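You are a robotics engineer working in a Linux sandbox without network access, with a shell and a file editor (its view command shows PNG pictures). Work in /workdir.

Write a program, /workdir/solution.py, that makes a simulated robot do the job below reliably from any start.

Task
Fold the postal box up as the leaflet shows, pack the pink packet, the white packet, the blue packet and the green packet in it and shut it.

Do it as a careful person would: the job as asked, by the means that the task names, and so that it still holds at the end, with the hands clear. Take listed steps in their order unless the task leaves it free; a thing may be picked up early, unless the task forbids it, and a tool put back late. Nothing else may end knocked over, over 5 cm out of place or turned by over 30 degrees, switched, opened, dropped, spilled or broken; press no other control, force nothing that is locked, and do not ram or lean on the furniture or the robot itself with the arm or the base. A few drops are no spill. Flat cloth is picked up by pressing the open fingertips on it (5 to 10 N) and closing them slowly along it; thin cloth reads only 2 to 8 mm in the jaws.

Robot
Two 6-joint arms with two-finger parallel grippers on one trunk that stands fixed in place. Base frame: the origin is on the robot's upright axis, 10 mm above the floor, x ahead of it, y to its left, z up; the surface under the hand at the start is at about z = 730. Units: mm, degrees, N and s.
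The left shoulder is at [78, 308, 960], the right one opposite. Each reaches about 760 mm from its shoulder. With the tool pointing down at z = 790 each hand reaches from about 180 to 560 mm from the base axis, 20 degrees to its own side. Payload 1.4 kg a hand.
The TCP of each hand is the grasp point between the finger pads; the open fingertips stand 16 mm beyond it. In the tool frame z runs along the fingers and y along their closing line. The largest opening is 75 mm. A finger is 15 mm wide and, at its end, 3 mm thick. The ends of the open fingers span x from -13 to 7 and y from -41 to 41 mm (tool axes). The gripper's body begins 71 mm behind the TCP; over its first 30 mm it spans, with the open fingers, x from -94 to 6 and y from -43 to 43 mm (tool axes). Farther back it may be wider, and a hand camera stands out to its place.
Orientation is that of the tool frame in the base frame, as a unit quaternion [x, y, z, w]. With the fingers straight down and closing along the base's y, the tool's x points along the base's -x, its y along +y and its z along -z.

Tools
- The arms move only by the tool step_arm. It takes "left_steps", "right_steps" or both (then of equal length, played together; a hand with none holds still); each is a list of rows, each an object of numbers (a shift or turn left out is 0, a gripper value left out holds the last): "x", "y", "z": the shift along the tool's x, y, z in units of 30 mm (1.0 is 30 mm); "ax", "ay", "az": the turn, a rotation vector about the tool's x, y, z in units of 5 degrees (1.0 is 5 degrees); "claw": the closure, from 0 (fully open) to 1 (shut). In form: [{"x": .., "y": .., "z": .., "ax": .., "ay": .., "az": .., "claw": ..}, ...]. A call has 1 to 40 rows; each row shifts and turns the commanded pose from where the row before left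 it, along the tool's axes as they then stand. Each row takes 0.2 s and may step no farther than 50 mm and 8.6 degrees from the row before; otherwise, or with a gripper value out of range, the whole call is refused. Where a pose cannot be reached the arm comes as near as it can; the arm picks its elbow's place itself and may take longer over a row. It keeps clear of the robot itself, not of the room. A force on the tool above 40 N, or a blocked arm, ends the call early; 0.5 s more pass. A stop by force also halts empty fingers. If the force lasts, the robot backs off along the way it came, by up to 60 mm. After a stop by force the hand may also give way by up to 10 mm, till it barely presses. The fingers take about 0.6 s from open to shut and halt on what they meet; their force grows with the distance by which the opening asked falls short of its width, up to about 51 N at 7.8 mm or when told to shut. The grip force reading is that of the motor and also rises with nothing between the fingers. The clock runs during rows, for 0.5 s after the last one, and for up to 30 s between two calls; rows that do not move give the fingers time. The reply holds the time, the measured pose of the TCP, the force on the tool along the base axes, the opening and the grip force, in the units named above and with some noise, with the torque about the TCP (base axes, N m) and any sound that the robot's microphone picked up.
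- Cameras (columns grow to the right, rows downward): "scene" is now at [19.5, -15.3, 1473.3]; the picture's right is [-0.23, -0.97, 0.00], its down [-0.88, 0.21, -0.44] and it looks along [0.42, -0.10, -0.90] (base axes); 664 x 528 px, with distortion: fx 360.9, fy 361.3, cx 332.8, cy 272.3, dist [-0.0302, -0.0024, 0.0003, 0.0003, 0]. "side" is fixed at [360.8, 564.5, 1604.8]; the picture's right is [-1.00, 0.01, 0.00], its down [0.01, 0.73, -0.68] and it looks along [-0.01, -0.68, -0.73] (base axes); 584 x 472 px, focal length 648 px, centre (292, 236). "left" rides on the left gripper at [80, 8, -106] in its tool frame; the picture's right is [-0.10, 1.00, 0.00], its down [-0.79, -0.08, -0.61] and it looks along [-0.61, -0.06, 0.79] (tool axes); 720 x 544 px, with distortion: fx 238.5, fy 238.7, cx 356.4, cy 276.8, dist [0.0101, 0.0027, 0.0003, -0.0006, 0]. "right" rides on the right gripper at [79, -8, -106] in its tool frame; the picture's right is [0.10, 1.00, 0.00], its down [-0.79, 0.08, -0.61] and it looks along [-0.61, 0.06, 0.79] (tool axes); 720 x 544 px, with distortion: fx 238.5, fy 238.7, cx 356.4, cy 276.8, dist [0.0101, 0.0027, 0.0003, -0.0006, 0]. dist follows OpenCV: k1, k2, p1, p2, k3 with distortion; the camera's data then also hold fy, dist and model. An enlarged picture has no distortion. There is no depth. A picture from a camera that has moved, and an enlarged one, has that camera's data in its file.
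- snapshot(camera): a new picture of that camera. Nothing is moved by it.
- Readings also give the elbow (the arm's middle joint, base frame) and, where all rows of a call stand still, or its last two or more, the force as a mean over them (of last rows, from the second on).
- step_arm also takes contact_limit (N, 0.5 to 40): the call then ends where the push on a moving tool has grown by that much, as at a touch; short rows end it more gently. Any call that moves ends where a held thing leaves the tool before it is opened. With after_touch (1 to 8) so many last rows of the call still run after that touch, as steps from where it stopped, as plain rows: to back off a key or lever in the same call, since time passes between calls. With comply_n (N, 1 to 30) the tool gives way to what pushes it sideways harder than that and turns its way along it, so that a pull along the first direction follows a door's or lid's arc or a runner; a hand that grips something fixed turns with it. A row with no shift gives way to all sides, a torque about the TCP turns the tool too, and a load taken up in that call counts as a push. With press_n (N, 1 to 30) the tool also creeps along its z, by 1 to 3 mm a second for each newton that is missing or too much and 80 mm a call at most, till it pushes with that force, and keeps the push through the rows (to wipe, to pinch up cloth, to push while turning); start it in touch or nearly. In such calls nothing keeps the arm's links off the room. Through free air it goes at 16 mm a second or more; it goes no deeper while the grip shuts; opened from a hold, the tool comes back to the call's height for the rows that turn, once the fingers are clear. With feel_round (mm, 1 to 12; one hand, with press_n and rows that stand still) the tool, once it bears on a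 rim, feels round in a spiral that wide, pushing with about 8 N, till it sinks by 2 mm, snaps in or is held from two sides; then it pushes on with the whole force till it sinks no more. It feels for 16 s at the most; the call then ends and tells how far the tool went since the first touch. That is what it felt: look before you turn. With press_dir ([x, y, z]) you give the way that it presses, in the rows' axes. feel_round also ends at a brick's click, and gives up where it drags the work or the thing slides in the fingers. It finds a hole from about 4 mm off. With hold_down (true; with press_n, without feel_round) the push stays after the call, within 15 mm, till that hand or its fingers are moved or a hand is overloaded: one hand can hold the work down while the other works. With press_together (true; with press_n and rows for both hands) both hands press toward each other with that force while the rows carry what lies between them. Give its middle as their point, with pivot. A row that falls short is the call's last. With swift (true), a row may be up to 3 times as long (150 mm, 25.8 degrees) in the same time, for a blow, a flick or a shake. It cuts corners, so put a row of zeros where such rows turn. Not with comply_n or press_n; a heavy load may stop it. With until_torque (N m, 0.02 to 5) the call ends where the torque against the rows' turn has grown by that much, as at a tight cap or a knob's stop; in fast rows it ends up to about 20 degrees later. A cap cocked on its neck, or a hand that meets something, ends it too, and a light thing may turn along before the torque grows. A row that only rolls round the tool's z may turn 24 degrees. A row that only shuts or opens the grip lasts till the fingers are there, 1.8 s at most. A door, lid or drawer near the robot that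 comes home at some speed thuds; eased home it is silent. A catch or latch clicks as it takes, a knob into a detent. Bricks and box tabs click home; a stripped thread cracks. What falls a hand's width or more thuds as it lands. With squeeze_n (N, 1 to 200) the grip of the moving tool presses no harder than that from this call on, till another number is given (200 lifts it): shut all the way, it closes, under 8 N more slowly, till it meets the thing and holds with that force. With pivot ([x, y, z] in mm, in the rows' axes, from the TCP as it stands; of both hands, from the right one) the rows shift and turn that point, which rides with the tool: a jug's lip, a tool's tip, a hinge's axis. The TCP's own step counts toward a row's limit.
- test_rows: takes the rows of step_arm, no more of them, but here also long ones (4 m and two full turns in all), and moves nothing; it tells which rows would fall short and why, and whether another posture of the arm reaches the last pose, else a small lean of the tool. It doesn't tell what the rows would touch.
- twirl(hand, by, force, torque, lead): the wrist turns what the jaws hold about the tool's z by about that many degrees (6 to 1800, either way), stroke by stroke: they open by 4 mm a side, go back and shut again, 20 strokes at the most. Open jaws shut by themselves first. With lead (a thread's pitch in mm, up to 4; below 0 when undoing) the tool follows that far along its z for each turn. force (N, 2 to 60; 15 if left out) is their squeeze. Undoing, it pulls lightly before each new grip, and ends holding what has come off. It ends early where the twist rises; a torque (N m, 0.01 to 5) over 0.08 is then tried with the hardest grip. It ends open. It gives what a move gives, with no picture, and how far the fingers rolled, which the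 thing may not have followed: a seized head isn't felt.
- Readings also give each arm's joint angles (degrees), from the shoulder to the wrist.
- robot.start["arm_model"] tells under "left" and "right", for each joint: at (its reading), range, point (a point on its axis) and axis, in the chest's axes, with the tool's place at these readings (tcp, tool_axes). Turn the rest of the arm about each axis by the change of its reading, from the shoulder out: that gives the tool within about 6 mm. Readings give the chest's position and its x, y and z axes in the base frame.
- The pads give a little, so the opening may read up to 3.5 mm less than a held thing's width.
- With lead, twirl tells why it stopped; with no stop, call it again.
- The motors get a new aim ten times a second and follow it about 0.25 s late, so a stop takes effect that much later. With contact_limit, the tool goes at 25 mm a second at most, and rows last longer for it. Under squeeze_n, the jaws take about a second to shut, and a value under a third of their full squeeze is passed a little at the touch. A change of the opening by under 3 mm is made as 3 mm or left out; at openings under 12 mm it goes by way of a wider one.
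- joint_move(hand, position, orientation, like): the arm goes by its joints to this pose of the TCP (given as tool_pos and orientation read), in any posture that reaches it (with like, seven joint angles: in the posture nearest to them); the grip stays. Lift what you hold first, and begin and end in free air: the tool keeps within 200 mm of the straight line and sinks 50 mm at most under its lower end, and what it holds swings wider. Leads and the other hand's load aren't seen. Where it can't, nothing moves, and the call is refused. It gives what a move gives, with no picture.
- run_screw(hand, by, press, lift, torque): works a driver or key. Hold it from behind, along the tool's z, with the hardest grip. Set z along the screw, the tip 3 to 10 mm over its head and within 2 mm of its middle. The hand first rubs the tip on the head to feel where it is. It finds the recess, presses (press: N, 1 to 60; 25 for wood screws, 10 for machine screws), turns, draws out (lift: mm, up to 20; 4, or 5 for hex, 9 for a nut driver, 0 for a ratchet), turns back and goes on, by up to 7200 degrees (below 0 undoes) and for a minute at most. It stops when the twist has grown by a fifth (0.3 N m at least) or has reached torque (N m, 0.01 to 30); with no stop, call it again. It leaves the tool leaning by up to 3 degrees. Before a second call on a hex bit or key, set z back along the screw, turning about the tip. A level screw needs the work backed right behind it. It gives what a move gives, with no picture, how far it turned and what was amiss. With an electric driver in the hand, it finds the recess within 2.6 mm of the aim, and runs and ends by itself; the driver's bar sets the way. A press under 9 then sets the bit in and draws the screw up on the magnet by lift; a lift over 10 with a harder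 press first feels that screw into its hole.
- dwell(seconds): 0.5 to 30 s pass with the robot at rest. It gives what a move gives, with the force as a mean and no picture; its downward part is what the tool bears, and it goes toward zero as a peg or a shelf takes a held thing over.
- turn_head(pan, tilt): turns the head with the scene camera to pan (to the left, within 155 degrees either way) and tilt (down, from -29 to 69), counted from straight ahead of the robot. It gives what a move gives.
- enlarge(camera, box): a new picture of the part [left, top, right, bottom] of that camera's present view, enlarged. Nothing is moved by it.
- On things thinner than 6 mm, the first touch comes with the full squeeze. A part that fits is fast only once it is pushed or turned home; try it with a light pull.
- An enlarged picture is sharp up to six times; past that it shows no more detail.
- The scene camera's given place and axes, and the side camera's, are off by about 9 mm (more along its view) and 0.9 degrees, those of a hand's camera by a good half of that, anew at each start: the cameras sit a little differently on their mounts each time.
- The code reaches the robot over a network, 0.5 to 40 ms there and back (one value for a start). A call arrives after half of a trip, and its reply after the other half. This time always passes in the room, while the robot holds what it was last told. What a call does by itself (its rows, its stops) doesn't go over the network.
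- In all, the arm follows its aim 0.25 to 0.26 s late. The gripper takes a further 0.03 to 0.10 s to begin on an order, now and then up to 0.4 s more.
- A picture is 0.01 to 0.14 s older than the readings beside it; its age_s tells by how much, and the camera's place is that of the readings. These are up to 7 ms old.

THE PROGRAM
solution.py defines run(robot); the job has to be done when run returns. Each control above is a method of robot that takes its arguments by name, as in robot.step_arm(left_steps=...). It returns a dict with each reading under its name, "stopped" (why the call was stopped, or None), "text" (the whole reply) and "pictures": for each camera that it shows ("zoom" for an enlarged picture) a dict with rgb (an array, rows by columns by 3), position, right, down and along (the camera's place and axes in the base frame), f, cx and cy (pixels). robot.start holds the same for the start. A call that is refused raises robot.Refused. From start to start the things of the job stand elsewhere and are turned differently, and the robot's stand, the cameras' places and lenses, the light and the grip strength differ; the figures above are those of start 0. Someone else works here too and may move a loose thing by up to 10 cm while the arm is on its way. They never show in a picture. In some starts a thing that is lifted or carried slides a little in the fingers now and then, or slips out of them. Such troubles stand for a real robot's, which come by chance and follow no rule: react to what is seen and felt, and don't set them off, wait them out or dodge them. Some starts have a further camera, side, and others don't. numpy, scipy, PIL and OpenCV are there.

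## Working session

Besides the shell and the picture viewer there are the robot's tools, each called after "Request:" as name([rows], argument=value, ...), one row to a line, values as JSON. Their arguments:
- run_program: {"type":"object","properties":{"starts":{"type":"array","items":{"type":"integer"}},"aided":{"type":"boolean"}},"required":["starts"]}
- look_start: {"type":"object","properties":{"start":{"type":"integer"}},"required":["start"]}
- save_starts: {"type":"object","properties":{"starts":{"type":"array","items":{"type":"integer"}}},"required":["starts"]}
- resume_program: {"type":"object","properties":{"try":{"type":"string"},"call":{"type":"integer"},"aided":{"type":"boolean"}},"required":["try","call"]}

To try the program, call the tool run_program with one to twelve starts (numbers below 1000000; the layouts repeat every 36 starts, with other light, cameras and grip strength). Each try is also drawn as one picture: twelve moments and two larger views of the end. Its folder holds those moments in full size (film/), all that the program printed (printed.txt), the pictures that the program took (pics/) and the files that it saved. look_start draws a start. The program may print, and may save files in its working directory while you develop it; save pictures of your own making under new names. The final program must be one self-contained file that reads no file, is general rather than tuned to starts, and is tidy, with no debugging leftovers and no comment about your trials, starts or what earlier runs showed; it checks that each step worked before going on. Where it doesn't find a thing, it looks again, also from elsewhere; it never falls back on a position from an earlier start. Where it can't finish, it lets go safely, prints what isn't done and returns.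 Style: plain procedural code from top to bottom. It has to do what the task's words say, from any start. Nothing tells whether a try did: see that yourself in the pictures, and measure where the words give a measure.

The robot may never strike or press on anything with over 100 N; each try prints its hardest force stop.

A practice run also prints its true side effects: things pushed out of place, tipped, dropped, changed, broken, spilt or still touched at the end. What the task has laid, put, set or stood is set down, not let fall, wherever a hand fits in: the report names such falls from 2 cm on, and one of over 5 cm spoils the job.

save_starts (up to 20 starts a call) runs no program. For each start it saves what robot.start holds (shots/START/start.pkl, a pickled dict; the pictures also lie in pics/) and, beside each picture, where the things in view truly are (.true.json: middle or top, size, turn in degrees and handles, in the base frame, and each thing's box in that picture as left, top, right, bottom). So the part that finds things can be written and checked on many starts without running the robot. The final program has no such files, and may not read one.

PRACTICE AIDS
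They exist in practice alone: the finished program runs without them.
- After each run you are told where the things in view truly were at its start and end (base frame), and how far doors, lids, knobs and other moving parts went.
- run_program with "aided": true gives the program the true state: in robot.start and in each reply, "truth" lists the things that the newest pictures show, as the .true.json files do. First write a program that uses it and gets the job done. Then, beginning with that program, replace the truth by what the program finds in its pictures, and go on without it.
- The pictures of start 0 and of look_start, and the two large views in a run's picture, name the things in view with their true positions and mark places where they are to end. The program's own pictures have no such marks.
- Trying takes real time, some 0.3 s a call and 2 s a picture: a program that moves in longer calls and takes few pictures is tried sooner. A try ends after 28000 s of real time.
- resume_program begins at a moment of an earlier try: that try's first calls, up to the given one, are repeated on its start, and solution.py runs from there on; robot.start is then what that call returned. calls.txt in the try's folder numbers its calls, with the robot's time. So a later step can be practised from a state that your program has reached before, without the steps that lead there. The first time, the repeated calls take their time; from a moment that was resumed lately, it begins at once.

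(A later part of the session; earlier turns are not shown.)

Request:
run_program(starts=[384,385,386,387,388,389,390,391,392,393,394,395])

```text
start 384: the program ran to its end; ended at 3152 s after 1410 calls; force stops 1, the hardest at 62 N; side effects: none; picture: runs/140_start384/film.png
truly, at the start (base frame, mm): postal box middle [255.0, -172.0, 736.0], turned 119.0 degrees; packet middle [492.0, 13.0, 748.0], turned -167.0 degrees; postal box inside top [254.0, -173.0, 738.0], turned 119.0 degrees; packet middle [518.0, -61.0, 744.0], turned 40.0 degrees; packet middle [518.0, -252.0, 745.0], turned 104.0 degrees; packet middle [577.0, -181.0, 749.0], turned 118.0 degrees; postal box left side middle [319.0, -286.0, 736.0], turned to 0.0 degrees (shut 90.0, open 0.0); postal box leaflet middle [349.0, -526.0, 867.0], turned -146.0 degrees; postal box left back ear middle [218.0, -342.0, 736.0], turned to 0.0 degrees (shut 90.0, open 0.0); postal box left front ear middle [421.0, -229.0, 736.0], turned to -0.0 degrees (shut 90.0, open 0.0); postal box back wall middle [154.0, -228.0, 736.0], turned to -0.0 degrees (shut 90.0, open 0.0); postal box front wall middle [356.0, -116.0, 736.0], turned to -0.0 degrees (shut 90.0, open 0.0); postal box left lid wing middle [114.0, -389.0, 736.0], turned to 0.0 degrees (shut 90.0, open 0.0); postal box wall top middle [380.0, -102.0, 736.0], turned to -0.0 degrees (shut 90.0, open 0.0); postal box inner wall middle [404.0, -89.0, 736.0], turned to 0.0 degrees (shut 90.0, open 0.0); postal box lid middle [58.0, -282.0, 736.0], turned to 0.0 degrees (shut 90.0, open 0.0)
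truly, at the end (base frame, mm): postal box middle [541.0, -25.0, 736.0], turned 137.0 degrees; packet middle [526.0, 20.0, 751.0], turned 136.0 degrees; postal box inside top [540.0, -26.0, 738.0], turned 137.0 degrees; packet middle [585.0, -42.0, 747.0], turned -45.0 degrees; packet middle [474.0, -33.0, 748.0], turned 138.0 degrees; packet middle [543.0, -98.0, 752.0], turned 136.0 degrees; postal box leaflet middle [349.0, -526.0, 867.0], turned -146.0 degrees
truly, parts that move: postal box left side turns from 90 (shut) to 0 (open) degrees: 0 at the start, 0 to 137.6 on the way, 89.6 at the end; postal box left back ear turns from 90 (shut) to 0 (open) degrees: 0 at the start, -6.3 to 160.2 on the way, 89.7 at the end; postal box left front ear turns from 90 (shut) to 0 (open) degrees: -0 at the start, -6.4 to 142.7 on the way, 89.6 at the end; postal box back wall turns from 90 (shut) to 0 (open) degrees: -0 at the start, -0.5 to 90.5 on the way, 87.5 at the end; postal box front wall turns from 90 (shut) to 0 (open) degrees: -0 at the start, -0.1 to 90.9 on the way, 89.5 at the end; postal box left lid wing turns from 90 (shut) to 0 (open) degrees: 0 at the start, 0 to 172 on the way, 87.8 at the end; postal box wall top turns from 90 (shut) to 0 (open) degrees: -0 at the start, -0.7 to 100.7 on the way, 79.9 at the end; postal box inner wall turns from 90 (shut) to 0 (open) degrees: 0 at the start, 0 to 109.2 on the way, 99.2 at the end
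The box is folded, packed and shut.

start 385: the program ran to its end; ended at 2469 s after 1183 calls; force stops 0; side effects: none; picture: runs/140_start385/film.png
truly, at the start (base frame, mm): postal box middle [399.0, -1.0, 743.0], turned 152.0 degrees; packet middle [578.0, 335.0, 755.0], turned -2.0 degrees; postal box inside top [398.0, -2.0, 745.0], turned 152.0 degrees; packet middle [517.0, 255.0, 752.0], turned 3.0 degrees; packet middle [587.0, 162.0, 753.0], turned -153.0 degrees; packet middle [693.0, 255.0, 756.0], turned -61.0 degrees; postal box right back ear middle [229.0, -40.0, 743.0], turned to 0.0 degrees (shut 90.0, open 0.0); postal box back wall middle [344.0, -103.0, 743.0], turned to -0.0 degrees (shut 90.0, open 0.0); postal box right side middle [284.0, 62.0, 743.0], turned to 0.0 degrees (shut 90.0, open 0.0); postal box right lid wing middle [183.0, -145.0, 743.0], turned to 0.0 degrees (shut 90.0, open 0.0); postal box lid middle [291.0, -200.0, 743.0], turned to 0.0 degrees (shut 90.0, open 0.0); postal box right front ear middle [340.0, 165.0, 743.0], turned to -0.0 degrees (shut 90.0, open 0.0); postal box left back ear middle [459.0, -164.0, 743.0], turned to 0.0 degrees (shut 90.0, open 0.0); postal box front wall middle [454.0, 101.0, 743.0], turned to -0.0 degrees (shut 90.0, open 0.0); postal box inner wall middle [480.0, 149.0, 743.0], turned to 0.0 degrees (shut 90.0, open 0.0); postal box wall top middle [467.0, 125.0, 743.0], turned to -0.0 degrees (shut 90.0, open 0.0)
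truly, at the end (base frame, mm): postal box middle [444.0, -20.0, 743.0], turned 156.0 degrees; packet middle [414.0, 20.0, 758.0], turned -24.0 degrees; postal box inside top [444.0, -22.0, 745.0], turned 156.0 degrees; packet middle [460.0, -81.0, 755.0], turned -25.0 degrees; packet middle [494.0, -17.0, 756.0], turned 156.0 degrees; packet middle [392.0, -46.0, 759.0], turned -24.0 degrees; plywood divider middle [93.0, -647.0, 800.0], turned -127.0 degrees; plywood divider middle [71.0, -677.0, 800.0], turned -127.0 degrees; plywood divider middle [48.0, -708.0, 800.0], turned -127.0 degrees; plywood divider middle [26.0, -738.0, 800.0], turned -127.0 degrees; divider holder middle [48.0, -708.0, 754.0], turned -127.0 degrees
truly, parts that move: postal box right back ear turns from 90 (shut) to 0 (open) degrees: 0 at the start, -6.1 to 157.2 on the way, 89.4 at the end; postal box back wall turns from 90 (shut) to 0 (open) degrees: -0 at the start, -1.5 to 90.5 on the way, 87.5 at the end; postal box right side turns from 90 (shut) to 0 (open) degrees: 0 at the start, 0 to 137.4 on the way, 89.7 at the end; postal box right lid wing turns from 90 (shut) to 0 (open) degrees: 0 at the start, 0 to 172 on the way, 90.1 at the end; postal box lid turns from 90 (shut) to 0 (open) degrees: 0 at the start, -1.5 to 94.7 on the way, 94.7 at the end; postal box right front ear turns from 90 (shut) to 0 (open) degrees: -0 at the start, -6.1 to 146.5 on the way, 89.6 at the end; postal box left back ear turns from 90 (shut) to 0 (open) degrees: 0 at the start, -10.3 to 151.5 on the way, 89.7 at the end; postal box front wall turns from 90 (shut) to 0 (open) degrees: -0 at the start, -1.2 to 91.3 on the way, 89.5 at the end
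The box is folded, packed and shut.

start 386: the program ran to its end; ended at 2587 s after 1172 calls; force stops 2, the hardest at 40 N; side effects: none; picture: runs/140_start386/film.png
truly, at the start (base frame, mm): postal box middle [392.0, -134.0, 750.0], turned 139.0 degrees; packet middle [717.0, 242.0, 761.0], turned -20.0 degrees; postal box inside top [391.0, -135.0, 751.0], turned 139.0 degrees; packet middle [575.0, 146.0, 758.0], turned 58.0 degrees; packet middle [488.0, 225.0, 759.0], turned -59.0 degrees; packet middle [718.0, 30.0, 762.0], turned 75.0 degrees; postal box right back ear middle [218.0, -135.0, 750.0], turned to 0.0 degrees (shut 90.0, open 0.0); postal box back wall middle [316.0, -221.0, 750.0], turned to -0.0 degrees (shut 90.0, open 0.0); postal box right side middle [294.0, -48.0, 750.0], turned to 0.0 degrees (shut 90.0, open 0.0); postal box right lid wing middle [150.0, -227.0, 750.0], turned to 0.0 degrees (shut 90.0, open 0.0); postal box lid middle [244.0, -304.0, 750.0], turned to 0.0 degrees (shut 90.0, open 0.0); postal box front wall middle [468.0, -46.0, 750.0], turned to -0.0 degrees (shut 90.0, open 0.0); postal box right front ear middle [371.0, 41.0, 750.0], turned to -0.0 degrees (shut 90.0, open 0.0); postal box left back ear middle [415.0, -306.0, 750.0], turned to 0.0 degrees (shut 90.0, open 0.0); postal box left side middle [491.0, -219.0, 750.0], turned to 0.0 degrees (shut 90.0, open 0.0); postal box wall top middle [486.0, -25.0, 750.0], turned to -0.0 degrees (shut 90.0, open 0.0)
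truly, at the end (base frame, mm): postal box middle [437.0, 57.0, 750.0], turned 170.0 degrees; packet middle [401.0, 87.0, 764.0], turned -11.0 degrees; postal box inside top [437.0, 56.0, 751.0], turned 170.0 degrees; packet middle [480.0, 73.0, 761.0], turned -11.0 degrees; packet middle [384.0, 18.0, 762.0], turned -12.0 degrees; packet middle [474.0, -1.0, 765.0], turned -11.0 degrees; plywood divider middle [28.0, -684.0, 807.0], turned -132.0 degrees; postal box leaflet middle [545.0, -379.0, 881.0], turned -133.0 degrees; plywood divider middle [3.0, -712.0, 807.0], turned -132.0 degrees; plywood divider middle [-23.0, -741.0, 807.0], turned -132.0 degrees
truly, parts that move: postal box right back ear turns from 90 (shut) to 0 (open) degrees: 0 at the start, -7.8 to 156.5 on the way, 89.5 at the end; postal box back wall turns from 90 (shut) to 0 (open) degrees: -0 at the start, -1.7 to 90.5 on the way, 87.6 at the end; postal box right side turns from 90 (shut) to 0 (open) degrees: 0 at the start, 0 to 138.3 on the way, 90.6 at the end; postal box right lid wing turns from 90 (shut) to 0 (open) degrees: 0 at the start, 0 to 172 on the way, 91.7 at the end; postal box lid turns from 90 (shut) to 0 (open) degrees: 0 at the start, -1.4 to 94.7 on the way, 94.7 at the end; postal box front wall turns from 90 (shut) to 0 (open) degrees: -0 at the start, -1.3 to 93.2 on the way, 89.5 at the end; postal box right front ear turns from 90 (shut) to 0 (open) degrees: -0 at the start, -7.8 to 146 on the way, 89.6 at the end; postal box left back ear turns from 90 (shut) to 0 (open) degrees: 0 at the start, -8.7 to 159.8 on the way, 89.9 at the end
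The box is folded, packed and shut.

start 387: the program ran to its end; ended at 2715 s after 1221 calls; force stops 0; side effects: none; picture: runs/140_start387/film.png
truly, at the start (base frame, mm): postal box middle [285.0, -223.0, 750.0], turned 147.0 degrees; packet middle [486.0, 28.0, 762.0], turned 55.0 degrees; postal box inside top [284.0, -224.0, 752.0], turned 147.0 degrees; packet middle [625.0, -200.0, 758.0], turned 106.0 degrees; packet middle [587.0, 90.0, 759.0], turned 25.0 degrees; packet middle [649.0, -70.0, 763.0], turned 41.0 degrees; postal box left side middle [395.0, -293.0, 750.0], turned to 0.0 degrees (shut 90.0, open 0.0); postal box left back ear middle [333.0, -390.0, 750.0], turned to 0.0 degrees (shut 90.0, open 0.0); postal box back wall middle [223.0, -320.0, 750.0], turned to -0.0 degrees (shut 90.0, open 0.0); postal box leaflet middle [422.0, -534.0, 881.0], turned -135.0 degrees; postal box left front ear middle [459.0, -194.0, 750.0], turned to -0.0 degrees (shut 90.0, open 0.0); postal box left lid wing middle [263.0, -481.0, 750.0], turned to 0.0 degrees (shut 90.0, open 0.0); postal box front wall middle [348.0, -125.0, 750.0], turned to -0.0 degrees (shut 90.0, open 0.0); postal box wall top middle [363.0, -102.0, 750.0], turned to -0.0 degrees (shut 90.0, open 0.0); postal box lid middle [163.0, -413.0, 750.0], turned to 0.0 degrees (shut 90.0, open 0.0); postal box inner wall middle [377.0, -80.0, 750.0], turned to 0.0 degrees (shut 90.0, open 0.0)
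truly, at the end (base frame, mm): postal box middle [456.0, 1.0, 750.0], turned 138.0 degrees; packet middle [437.0, 45.0, 765.0], turned -42.0 degrees; postal box inside top [455.0, 0.0, 752.0], turned 138.0 degrees; packet middle [392.0, -12.0, 761.0], turned 128.0 degrees; packet middle [500.0, -16.0, 762.0], turned 133.0 degrees; packet middle [461.0, -72.0, 766.0], turned -42.0 degrees; postal box leaflet middle [422.0, -534.0, 881.0], turned -135.0 degrees
truly, parts that move: postal box left side turns from 90 (shut) to 0 (open) degrees: 0 at the start, 0 to 137.2 on the way, 89.4 at the end; postal box left back ear turns from 90 (shut) to 0 (open) degrees: 0 at the start, -5.6 to 158.9 on the way, 89.8 at the end; postal box back wall turns from 90 (shut) to 0 (open) degrees: -0 at the start, -2.3 to 90.5 on the way, 87.5 at the end; postal box left front ear turns from 90 (shut) to 0 (open) degrees: -0 at the start, -5.7 to 144.9 on the way, 89.6 at the end; postal box left lid wing turns from 90 (shut) to 0 (open) degrees: 0 at the start, 0 to 171.8 on the way, 91.4 at the end; postal box front wall turns from 90 (shut) to 0 (open) degrees: -0 at the start, -0.1 to 93.9 on the way, 89.5 at the end; postal box wall top turns from 90 (shut) to 0 (open) degrees: -0 at the start, -0.6 to 108.3 on the way, 81.5 at the end; postal box lid turns from 90 (shut) to 0 (open) degrees: 0 at the start, -1.4 to 94.7 on the way, 94.7 at the end
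The box is folded, packed and shut.

start 388: the program ran to its end; ended at 2501 s after 1133 calls; force stops 0; side effects: none; picture: runs/140_start388/film.png
truly, at the start (base frame, mm): postal box middle [343.0, -237.0, 743.0], turned 162.0 degrees; packet middle [549.0, 80.0, 754.0], turned 156.0 degrees; postal box inside top [343.0, -238.0, 744.0], turned 162.0 degrees; packet middle [345.0, 197.0, 751.0], turned 121.0 degrees; packet middle [515.0, 169.0, 752.0], turned -174.0 degrees; packet middle [458.0, 12.0, 755.0], turned -126.0 degrees; postal box right front ear middle [255.0, -85.0, 743.0], turned to -0.0 degrees (shut 90.0, open 0.0); postal box front wall middle [379.0, -126.0, 743.0], turned to -0.0 degrees (shut 90.0, open 0.0); postal box right side middle [219.0, -197.0, 743.0], turned to 0.0 degrees (shut 90.0, open 0.0); postal box wall top middle [387.0, -100.0, 743.0], turned to -0.0 degrees (shut 90.0, open 0.0); postal box inner wall middle [395.0, -75.0, 743.0], turned to 0.0 degrees (shut 90.0, open 0.0); postal box right back ear middle [184.0, -307.0, 743.0], turned to 0.0 degrees (shut 90.0, open 0.0); postal box back wall middle [308.0, -347.0, 743.0], turned to -0.0 degrees (shut 90.0, open 0.0); postal box left front ear middle [503.0, -165.0, 743.0], turned to -0.0 degrees (shut 90.0, open 0.0); link lead middle [421.0, 334.0, 745.0]; postal box left side middle [468.0, -276.0, 743.0], turned to 0.0 degrees (shut 90.0, open 0.0)
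truly, at the end (base frame, mm): postal box middle [396.0, 82.0, 743.0], turned 162.0 degrees; packet middle [360.0, 119.0, 757.0], turned 162.0 degrees; postal box inside top [396.0, 80.0, 744.0], turned 162.0 degrees; packet middle [343.0, 51.0, 754.0], turned 162.0 degrees; packet middle [446.0, 90.0, 755.0], turned 162.0 degrees; packet middle [427.0, 27.0, 758.0], turned -17.0 degrees; link lead middle [450.0, 445.0, 745.0]; link lead middle [421.0, 334.0, 745.0]; postal box right front ear middle [350.0, 190.0, 767.0], turned to 89.6 degrees (shut 90.0, open 0.0); link plug middle [557.0, 444.0, 748.0], turned -105.0 degrees; link plug middle [544.0, 393.0, 748.0], turned -105.0 degrees; postal box leaflet middle [630.0, -414.0, 874.0], turned -104.0 degrees
truly, parts that move: postal box right front ear turns from 90 (shut) to 0 (open) degrees: -0 at the start, -8.5 to 145.8 on the way, 89.6 at the end; postal box front wall turns from 90 (shut) to 0 (open) degrees: -0 at the start, -1.3 to 90.9 on the way, 89.5 at the end; postal box right side turns from 90 (shut) to 0 (open) degrees: 0 at the start, 0 to 138.6 on the way, 90 at the end; postal box wall top turns from 90 (shut) to 0 (open) degrees: -0 at the start, -0 to 94.5 on the way, 79.8 at the end; postal box inner wall turns from 90 (shut) to 0 (open) degrees: 0 at the start, 0 to 109.6 on the way, 99.2 at the end; postal box right back ear turns from 90 (shut) to 0 (open) degrees: 0 at the start, -8.4 to 155.8 on the way, 89.4 at the end; postal box back wall turns from 90 (shut) to 0 (open) degrees: -0 at the start, -0.3 to 90.5 on the way, 87.5 at the end; postal box left front ear turns from 90 (shut) to 0 (open) degrees: -0 at the start, -9.3 to 147.1 on the way, 89.6 at the end
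The box is folded, packed and shut.

start 389: the program ran to its end; ended at 2375 s after 1118 calls; force stops 0; side effects: none; picture: runs/140_start389/film.png
truly, at the start (base frame, mm): postal box middle [346.0, -212.0, 745.0], turned 111.0 degrees; packet middle [551.0, 92.0, 756.0], turned 16.0 degrees; postal box inside top [345.0, -213.0, 746.0], turned 111.0 degrees; packet middle [683.0, 131.0, 753.0], turned 155.0 degrees; packet middle [611.0, 17.0, 754.0], turned -52.0 degrees; packet middle [669.0, -116.0, 757.0], turned -153.0 degrees; postal box back wall middle [238.0, -254.0, 745.0], turned to -0.0 degrees (shut 90.0, open 0.0); postal box right side middle [298.0, -90.0, 745.0], turned to 0.0 degrees (shut 90.0, open 0.0); postal box front wall middle [454.0, -170.0, 745.0], turned to -0.0 degrees (shut 90.0, open 0.0); postal box left side middle [394.0, -334.0, 745.0], turned to 0.0 degrees (shut 90.0, open 0.0); postal box right back ear middle [191.0, -133.0, 745.0], turned to 0.0 degrees (shut 90.0, open 0.0); postal box wall top middle [479.0, -160.0, 745.0], turned to -0.0 degrees (shut 90.0, open 0.0); postal box left back ear middle [286.0, -375.0, 745.0], turned to 0.0 degrees (shut 90.0, open 0.0); postal box right front ear middle [408.0, -48.0, 745.0], turned to -0.0 degrees (shut 90.0, open 0.0); postal box inner wall middle [504.0, -150.0, 745.0], turned to 0.0 degrees (shut 90.0, open 0.0); postal box left front ear middle [503.0, -291.0, 745.0], turned to -0.0 degrees (shut 90.0, open 0.0)
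truly, at the end (base frame, mm): postal box middle [515.0, 26.0, 745.0], turned 149.0 degrees; packet middle [487.0, 74.0, 759.0], turned -31.0 degrees; postal box inside top [514.0, 25.0, 746.0], turned 149.0 degrees; packet middle [453.0, 15.0, 756.0], turned 152.0 degrees; packet middle [565.0, 28.0, 757.0], turned -31.0 degrees; packet middle [530.0, -45.0, 760.0], turned 149.0 degrees; postal box leaflet middle [595.0, -390.0, 876.0], turned -136.0 degrees
truly, parts that move: postal box back wall turns from 90 (shut) to 0 (open) degrees: -0 at the start, -2.6 to 90.5 on the way, 87.5 at the end; postal box right side turns from 90 (shut) to 0 (open) degrees: 0 at the start, 0 to 141.9 on the way, 89.6 at the end; postal box front wall turns from 90 (shut) to 0 (open) degrees: -0 at the start, -0.1 to 90.5 on the way, 89.5 at the end; postal box left side turns from 90 (shut) to 0 (open) degrees: 0 at the start, 0 to 137.3 on the way, 89.3 at the end; postal box right back ear turns from 90 (shut) to 0 (open) degrees: 0 at the start, -16.2 to 155.4 on the way, 89.4 at the end; postal box wall top turns from 90 (shut) to 0 (open) degrees: -0 at the start, -0.7 to 89.1 on the way, 79 at the end; postal box left back ear turns from 90 (shut) to 0 (open) degrees: 0 at the start, -5.8 to 151.7 on the way, 89.8 at the end; postal box right front ear turns from 90 (shut) to 0 (open) degrees: -0 at the start, -16.3 to 147.2 on the way, 89.6 at the end
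The box is folded, packed and shut.

start 390: the program ran to its end; ended at 2553 s after 1200 calls; force stops 1, the hardest at 40 N; side effects: none; picture: runs/140_start390/film.png
truly, at the start (base frame, mm): postal box middle [314.0, -163.0, 747.0], turned 108.0 degrees; packet middle [587.0, -3.0, 758.0], turned -81.0 degrees; postal box inside top [313.0, -163.0, 748.0], turned 108.0 degrees; packet middle [461.0, 83.0, 755.0], turned -144.0 degrees; packet middle [597.0, 158.0, 756.0], turned 93.0 degrees; packet middle [682.0, 81.0, 759.0], turned -170.0 degrees; postal box right front ear middle [385.0, -2.0, 747.0], turned to -0.0 degrees (shut 90.0, open 0.0); postal box right side middle [273.0, -39.0, 747.0], turned to 0.0 degrees (shut 90.0, open 0.0); postal box back wall middle [205.0, -199.0, 747.0], turned to -0.0 degrees (shut 90.0, open 0.0); postal box right back ear middle [164.0, -75.0, 747.0], turned to 0.0 degrees (shut 90.0, open 0.0); postal box front wall middle [424.0, -126.0, 747.0], turned to -0.0 degrees (shut 90.0, open 0.0); postal box lid middle [100.0, -234.0, 747.0], turned to 0.0 degrees (shut 90.0, open 0.0); postal box wall top middle [450.0, -118.0, 747.0], turned to -0.0 degrees (shut 90.0, open 0.0); postal box left side middle [356.0, -287.0, 747.0], turned to 0.0 degrees (shut 90.0, open 0.0); postal box left back ear middle [246.0, -323.0, 747.0], turned to 0.0 degrees (shut 90.0, open 0.0); postal box inner wall middle [476.0, -109.0, 747.0], turned to 0.0 degrees (shut 90.0, open 0.0)
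truly, at the end (base frame, mm): postal box middle [459.0, 47.0, 747.0], turned 157.0 degrees; packet middle [482.0, -13.0, 762.0], turned 157.0 degrees; postal box inside top [458.0, 45.0, 748.0], turned 157.0 degrees; packet middle [425.0, 91.0, 758.0], turned 157.0 degrees; packet middle [400.0, 24.0, 759.0], turned 158.0 degrees; packet middle [515.0, 52.0, 763.0], turned 157.0 degrees; postal box leaflet middle [521.0, -448.0, 878.0], turned -126.0 degrees
truly, parts that move: postal box right front ear turns from 90 (shut) to 0 (open) degrees: -0 at the start, -8.9 to 146.7 on the way, 89.6 at the end; postal box right side turns from 90 (shut) to 0 (open) degrees: 0 at the start, 0 to 138.8 on the way, 89.9 at the end; postal box back wall turns from 90 (shut) to 0 (open) degrees: -0 at the start, -2.2 to 90.5 on the way, 87.4 at the end; postal box right back ear turns from 90 (shut) to 0 (open) degrees: 0 at the start, -8.9 to 157.1 on the way, 89.4 at the end; postal box front wall turns from 90 (shut) to 0 (open) degrees: -0 at the start, -0.1 to 93.2 on the way, 89.5 at the end; postal box lid turns from 90 (shut) to 0 (open) degrees: 0 at the start, -1.4 to 94.7 on the way, 94.7 at the end; postal box wall top turns from 90 (shut) to 0 (open) degrees: -0 at the start, -0 to 103 on the way, 79.8 at the end; postal box left side turns from 90 (shut) to 0 (open) degrees: 0 at the start, 0 to 137.6 on the way, 89.2 at the end
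The box is folded, packed and shut.

start 391: the program ran to its end; ended at 2308 s after 1096 calls; force stops 0; side effects: none; picture: runs/140_start391/film.png
truly, at the start (base frame, mm): postal box middle [412.0, -137.0, 738.0], turned 127.0 degrees; packet middle [531.0, 215.0, 750.0], turned -80.0 degrees; postal box inside top [411.0, -138.0, 740.0], turned 127.0 degrees; packet middle [673.0, 208.0, 746.0], turned 134.0 degrees; packet middle [408.0, 155.0, 747.0], turned 55.0 degrees; packet middle [688.0, 22.0, 751.0], turned 27.0 degrees; postal box back wall middle [319.0, -206.0, 738.0], turned to -0.0 degrees (shut 90.0, open 0.0); postal box right back ear middle [242.0, -101.0, 738.0], turned to 0.0 degrees (shut 90.0, open 0.0); postal box right side middle [334.0, -32.0, 738.0], turned to 0.0 degrees (shut 90.0, open 0.0); postal box left back ear middle [397.0, -311.0, 738.0], turned to 0.0 degrees (shut 90.0, open 0.0); postal box left side middle [490.0, -243.0, 738.0], turned to 0.0 degrees (shut 90.0, open 0.0); postal box lid middle [230.0, -272.0, 738.0], turned to 0.0 degrees (shut 90.0, open 0.0); postal box front wall middle [505.0, -69.0, 738.0], turned to -0.0 degrees (shut 90.0, open 0.0); postal box right lid wing middle [156.0, -177.0, 738.0], turned to 0.0 degrees (shut 90.0, open 0.0); postal box wall top middle [527.0, -52.0, 738.0], turned to -0.0 degrees (shut 90.0, open 0.0); postal box left lid wing middle [300.0, -371.0, 738.0], turned to 0.0 degrees (shut 90.0, open 0.0)
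truly, at the end (base frame, mm): postal box middle [465.0, 85.0, 738.0], turned 158.0 degrees; packet middle [433.0, 123.0, 753.0], turned -23.0 degrees; postal box inside top [464.0, 84.0, 740.0], turned 158.0 degrees; packet middle [408.0, 59.0, 749.0], turned 150.0 degrees; packet middle [509.0, 91.0, 750.0], turned -22.0 degrees; packet middle [490.0, 23.0, 754.0], turned -22.0 degrees; postal box leaflet middle [540.0, -404.0, 869.0], turned -134.0 degrees; plywood divider middle [58.0, -731.0, 795.0], turned -128.0 degrees; plywood divider middle [35.0, -761.0, 795.0], turned -128.0 degrees
truly, parts that move: postal box back wall turns from 90 (shut) to 0 (open) degrees: -0 at the start, -2.2 to 90.5 on the way, 87.7 at the end; postal box right back ear turns from 90 (shut) to 0 (open) degrees: 0 at the start, -6.8 to 157.5 on the way, 90 at the end; postal box right side turns from 90 (shut) to 0 (open) degrees: 0 at the start, 0 to 137.8 on the way, 89.6 at the end; postal box left back ear turns from 90 (shut) to 0 (open) degrees: 0 at the start, -6.5 to 157.9 on the way, 90 at the end; postal box left side turns from 90 (shut) to 0 (open) degrees: 0 at the start, 0 to 137.6 on the way, 89.2 at the end; postal box lid turns from 90 (shut) to 0 (open) degrees: 0 at the start, -1.4 to 94.6 on the way, 94.6 at the end; postal box front wall turns from 90 (shut) to 0 (open) degrees: -0 at the start, -0.1 to 94.6 on the way, 89.5 at the end; postal box right lid wing turns from 90 (shut) to 0 (open) degrees: 0 at the start, 0 to 172 on the way, 92 at the end
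The box is folded, packed and shut.

start 392: the program ran to its end; ended at 2737 s after 1313 calls; force stops 3, the hardest at 40 N; side effects: none; picture: runs/140_start392/film.png
truly, at the start (base frame, mm): postal box middle [484.0, -273.0, 737.0], turned -177.0 degrees; packet middle [406.0, 177.0, 749.0], turned 61.0 degrees; postal box inside top [484.0, -275.0, 739.0], turned -177.0 degrees; packet middle [414.0, -19.0, 746.0], turned 80.0 degrees; packet middle [475.0, 67.0, 747.0], turned -33.0 degrees; packet middle [599.0, 100.0, 750.0], turned 126.0 degrees; postal box right front ear middle [348.0, -163.0, 737.0], turned to -0.0 degrees (shut 90.0, open 0.0); postal box right side middle [354.0, -280.0, 737.0], turned to 0.0 degrees (shut 90.0, open 0.0); postal box front wall middle [478.0, -158.0, 737.0], turned to -0.0 degrees (shut 90.0, open 0.0); postal box wall top middle [477.0, -130.0, 737.0], turned to -0.0 degrees (shut 90.0, open 0.0); postal box inner wall middle [475.0, -104.0, 737.0], turned to 0.0 degrees (shut 90.0, open 0.0); link lead middle [498.0, 370.0, 739.0]; postal box right back ear middle [360.0, -395.0, 737.0], turned to 0.0 degrees (shut 90.0, open 0.0); postal box back wall middle [490.0, -389.0, 737.0], turned to -0.0 degrees (shut 90.0, open 0.0); link lead middle [476.0, 257.0, 739.0]; postal box left front ear middle [609.0, -150.0, 737.0], turned to -0.0 degrees (shut 90.0, open 0.0)
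truly, at the end (base frame, mm): postal box middle [416.0, -25.0, 737.0], turned 178.0 degrees; packet middle [373.0, -1.0, 752.0], turned -1.0 degrees; postal box inside top [416.0, -27.0, 739.0], turned 178.0 degrees; packet middle [455.0, -3.0, 749.0], turned 0.0 degrees; packet middle [459.0, -71.0, 750.0], turned -1.0 degrees; packet middle [375.0, -67.0, 753.0], turned 173.0 degrees; link lead middle [498.0, 370.0, 739.0]
truly, parts that move: postal box right front ear turns from 90 (shut) to 0 (open) degrees: -0 at the start, -7.2 to 145.9 on the way, 89.6 at the end; postal box right side turns from 90 (shut) to 0 (open) degrees: 0 at the start, -0.1 to 138 on the way, 89.6 at the end; postal box front wall turns from 90 (shut) to 0 (open) degrees: -0 at the start, -1.1 to 93.8 on the way, 89.5 at the end; postal box wall top turns from 90 (shut) to 0 (open) degrees: -0 at the start, -0 to 98.1 on the way, 79.6 at the end; postal box inner wall turns from 90 (shut) to 0 (open) degrees: 0 at the start, -0.3 to 107.5 on the way, 99.5 at the end; postal box right back ear turns from 90 (shut) to 0 (open) degrees: 0 at the start, -7.2 to 156.9 on the way, 89.4 at the end; postal box back wall turns from 90 (shut) to 0 (open) degrees: -0 at the start, -2.5 to 90.5 on the way, 87.4 at the end; postal box left front ear turns from 90 (shut) to 0 (open) degrees: -0 at the start, -6.5 to 151.7 on the way, 89.6 at the end
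The box is folded, packed and shut.

start 393: the program ran to its end; ended at 2355 s after 1095 calls; force stops 0; side effects: none; picture: runs/140_start393/film.png
truly, at the start (base frame, mm): postal box middle [272.0, -282.0, 735.0], turned 96.0 degrees; packet middle [599.0, 2.0, 747.0], turned -99.0 degrees; postal box inside top [271.0, -283.0, 737.0], turned 96.0 degrees; packet middle [476.0, -39.0, 743.0], turned 167.0 degrees; packet middle [591.0, -113.0, 744.0], turned 19.0 degrees; packet middle [559.0, -225.0, 748.0], turned -49.0 degrees; postal box front wall middle [388.0, -271.0, 735.0], turned to -0.0 degrees (shut 90.0, open 0.0); postal box back wall middle [157.0, -294.0, 735.0], turned to -0.0 degrees (shut 90.0, open 0.0); postal box right side middle [260.0, -152.0, 735.0], turned to 0.0 degrees (shut 90.0, open 0.0); postal box left side middle [285.0, -413.0, 735.0], turned to 0.0 degrees (shut 90.0, open 0.0); postal box wall top middle [415.0, -269.0, 735.0], turned to -0.0 degrees (shut 90.0, open 0.0); postal box inner wall middle [442.0, -266.0, 735.0], turned to 0.0 degrees (shut 90.0, open 0.0); postal box right front ear middle [377.0, -141.0, 735.0], turned to -0.0 degrees (shut 90.0, open 0.0); postal box right back ear middle [145.0, -164.0, 735.0], turned to 0.0 degrees (shut 90.0, open 0.0); postal box left front ear middle [402.0, -401.0, 735.0], turned to -0.0 degrees (shut 90.0, open 0.0); postal box left back ear middle [170.0, -424.0, 735.0], turned to 0.0 degrees (shut 90.0, open 0.0)
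truly, at the end (base frame, mm): postal box middle [443.0, -78.0, 735.0], turned 157.0 degrees; packet middle [409.0, -40.0, 750.0], turned -19.0 degrees; postal box inside top [442.0, -80.0, 737.0], turned 157.0 degrees; packet middle [490.0, -70.0, 746.0], turned 158.0 degrees; packet middle [465.0, -140.0, 747.0], turned -28.0 degrees; packet middle [387.0, -107.0, 751.0], turned -23.0 degrees; postal box leaflet middle [488.0, -539.0, 867.0], turned -156.0 degrees
truly, parts that move: postal box front wall turns from 90 (shut) to 0 (open) degrees: -0 at the start, -0.4 to 93.6 on the way, 89.5 at the end; postal box back wall turns from 90 (shut) to 0 (open) degrees: -0 at the start, -0.2 to 90.5 on the way, 87.5 at the end; postal box right side turns from 90 (shut) to 0 (open) degrees: 0 at the start, 0 to 138.6 on the way, 91.4 at the end; postal box left side turns from 90 (shut) to 0 (open) degrees: 0 at the start, 0 to 138.6 on the way, 89.5 at the end; postal box wall top turns from 90 (shut) to 0 (open) degrees: -0 at the start, -0 to 110.3 on the way, 82.2 at the end; postal box inner wall turns from 90 (shut) to 0 (open) degrees: 0 at the start, 0 to 103 on the way, 96.9 at the end; postal box right front ear turns from 90 (shut) to 0 (open) degrees: -0 at the start, -8.4 to 145.3 on the way, 89.6 at the end; postal box right back ear turns from 90 (shut) to 0 (open) degrees: 0 at the start, -8.4 to 163.3 on the way, 89.5 at the end
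The box is folded, packed and shut.

start 394: the program ran to its end; ended at 849 s after 425 calls; force stops 0; side effects: none; picture: runs/140_start394/film.png
truly, at the start (base frame, mm): postal box middle [356.0, -210.0, 747.0], turned 149.0 degrees; packet middle [297.0, 205.0, 758.0], turned -127.0 degrees; postal box inside top [355.0, -211.0, 748.0], turned 149.0 degrees; packet middle [344.0, 87.0, 755.0], turned -163.0 degrees; packet middle [514.0, 138.0, 756.0], turned -133.0 degrees; packet middle [407.0, 184.0, 759.0], turned -130.0 degrees; postal box right front ear middle [305.0, -42.0, 747.0], turned to 0.0 degrees (shut 90.0, open 0.0); postal box right side middle [244.0, -142.0, 747.0], turned to 0.0 degrees (shut 90.0, open 0.0); postal box front wall middle [416.0, -111.0, 747.0], turned to -0.0 degrees (shut 90.0, open 0.0); postal box wall top middle [430.0, -88.0, 747.0], turned to -0.0 degrees (shut 90.0, open 0.0); postal box inner wall middle [444.0, -65.0, 747.0], turned to -0.0 degrees (shut 90.0, open 0.0); postal box right back ear middle [184.0, -241.0, 747.0], turned to 0.0 degrees (shut 90.0, open 0.0); postal box back wall middle [296.0, -309.0, 747.0], turned to -0.0 degrees (shut 90.0, open 0.0); postal box left front ear middle [528.0, -177.0, 747.0], turned to -0.0 degrees (shut 90.0, open 0.0); postal box left side middle [467.0, -278.0, 747.0], turned to 0.0 degrees (shut 90.0, open 0.0); link lead middle [367.0, 304.0, 749.0]
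truly, at the end (base frame, mm): postal box middle [394.0, -171.0, 747.0], turned -175.0 degrees; packet middle [297.0, 205.0, 758.0], turned -127.0 degrees; postal box inside top [395.0, -173.0, 748.0], turned -175.0 degrees; packet middle [344.0, 87.0, 755.0], turned -163.0 degrees; packet middle [514.0, 138.0, 756.0], turned -133.0 degrees; packet middle [407.0, 184.0, 759.0], turned -130.0 degrees; postal box right lid wing middle [296.0, -411.0, 747.0], turned to 0.1 degrees (shut 90.0, open 0.0); link lead middle [378.0, 418.0, 749.0]; postal box right back ear middle [296.0, -296.0, 771.0], turned to 0.1 degrees (shut 90.0, open 0.0); postal box lid flap middle [426.0, -502.0, 747.0], turned to 0.0 degrees (shut 90.0, open 0.0); postal box lid middle [416.0, -397.0, 747.0], turned to 0.0 degrees (shut 90.0, open 0.0); link lead middle [367.0, 304.0, 749.0]; link plug middle [484.0, 434.0, 752.0], turned -95.0 degrees; link plug middle [480.0, 382.0, 752.0], turned -95.0 degrees; postal box back wall middle [405.0, -287.0, 747.0], turned to -0.0 degrees (shut 90.0, open 0.0); link plug middle [474.0, 320.0, 752.0], turned -95.0 degrees
truly, parts that move: postal box right front ear turns from 90 (shut) to 0 (open) degrees: 0 at the start, -9.5 to 0.2 on the way, 0.2 at the end; postal box right side turns from 90 (shut) to 0 (open) degrees: 0 at the start, 0 to 139.1 on the way, 82.7 at the end; postal box front wall turns from 90 (shut) to 0 (open) degrees: -0 at the start, -0 to 0.3 on the way, -0 at the end; postal box wall top turns from 90 (shut) to 0 (open) degrees: -0 at the start, -0 to 0.1 on the way, 0.1 at the end; postal box inner wall turns from 90 (shut) to 0 (open) degrees: -0 at the start, -0 to -0 on the way, 0 at the end; postal box right back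 ear turns from 90 (shut) to 0 (open) degrees: 0 at the start, -9.4 to 0.1 on the way, 0.1 at the end; postal box back wall turns from 90 (shut) to 0 (open) degrees: -0 at the start, -0.3 to 0.5 on the way, -0 at the end; postal box left front ear turns from 90 (shut) to 0 (open) degrees: -0 at the start, -4.2 to 151 on the way, 80.3 at the end
Stopped because the right arm finds no free way. Not done: fold the right front ear in, fold the left back ear in, fold the right back ear in, roll the front wall over the ears, fold the lid's flap and wings, fold the back wall up, pack the packets, shut the lid.

start 395: the program ran to its end; ended at 2253 s after 1077 calls; force stops 0; side effects: none; picture: runs/140_start395/film.png
truly, at the start (base frame, mm): postal box middle [433.0, 1.0, 740.0], turned 128.0 degrees; packet middle [567.0, 351.0, 751.0], turned 90.0 degrees; postal box inside top [432.0, 0.0, 741.0], turned 128.0 degrees; packet middle [497.0, 254.0, 748.0], turned -59.0 degrees; packet middle [619.0, 264.0, 749.0], turned -16.0 degrees; packet middle [656.0, 147.0, 752.0], turned -79.0 degrees; postal box right back ear middle [262.0, 32.0, 740.0], turned to 0.0 degrees (shut 90.0, open 0.0); postal box back wall middle [342.0, -71.0, 740.0], turned to -0.0 degrees (shut 90.0, open 0.0); postal box right lid wing middle [178.0, -46.0, 740.0], turned to 0.0 degrees (shut 90.0, open 0.0); postal box lid middle [255.0, -139.0, 740.0], turned to 0.0 degrees (shut 90.0, open 0.0); postal box right side middle [352.0, 104.0, 740.0], turned to 0.0 degrees (shut 90.0, open 0.0); postal box right front ear middle [444.0, 176.0, 740.0], turned to -0.0 degrees (shut 90.0, open 0.0); postal box lid flap middle [172.0, -205.0, 740.0], turned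 to 0.0 degrees (shut 90.0, open 0.0); postal box left back ear middle [423.0, -173.0, 740.0], turned to 0.0 degrees (shut 90.0, open 0.0); postal box left lid wing middle [328.0, -236.0, 740.0], turned to 0.0 degrees (shut 90.0, open 0.0); postal box left side middle [514.0, -101.0, 740.0], turned to 0.0 degrees (shut 90.0, open 0.0)
truly, at the end (base frame, mm): postal box middle [417.0, 16.0, 740.0], turned 169.0 degrees; packet middle [465.0, 29.0, 754.0], turned -14.0 degrees; postal box inside top [417.0, 15.0, 741.0], turned 169.0 degrees; packet middle [373.0, 49.0, 751.0], turned -11.0 degrees; packet middle [362.0, -19.0, 752.0], turned -10.0 degrees; packet middle [457.0, -42.0, 755.0], turned -16.0 degrees; plywood divider middle [34.0, -673.0, 797.0], turned -131.0 degrees; plywood divider middle [9.0, -702.0, 797.0], turned -131.0 degrees; plywood divider middle [-16.0, -731.0, 797.0], turned -131.0 degrees
truly, parts that move: postal box right back ear turns from 90 (shut) to 0 (open) degrees: 0 at the start, -12.1 to 157.5 on the way, 89.4 at the end; postal box back wall turns from 90 (shut) to 0 (open) degrees: -0 at the start, -0.6 to 90.6 on the way, 87.5 at the end; postal box right lid wing turns from 90 (shut) to 0 (open) degrees: 0 at the start, 0 to 172 on the way, 92.9 at the end; postal box lid turns from 90 (shut) to 0 (open) degrees: 0 at the start, -1.5 to 94.6 on the way, 94.6 at the end; postal box right side turns from 90 (shut) to 0 (open) degrees: 0 at the start, 0 to 140.3 on the way, 89.7 at the end; postal box right front ear turns from 90 (shut) to 0 (open) degrees: -0 at the start, -12.1 to 145.8 on the way, 89.6 at the end; postal box lid flap turns from 90 (shut) to 0 (open) degrees: 0 at the start, 0 to 109 on the way,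 85.1 at the end; postal box left back ear turns from 90 (shut) to 0 (open) degrees: 0 at the start, -6.3 to 164.6 on the way, 89.8 at the end
The box is folded, packed and shut.
```

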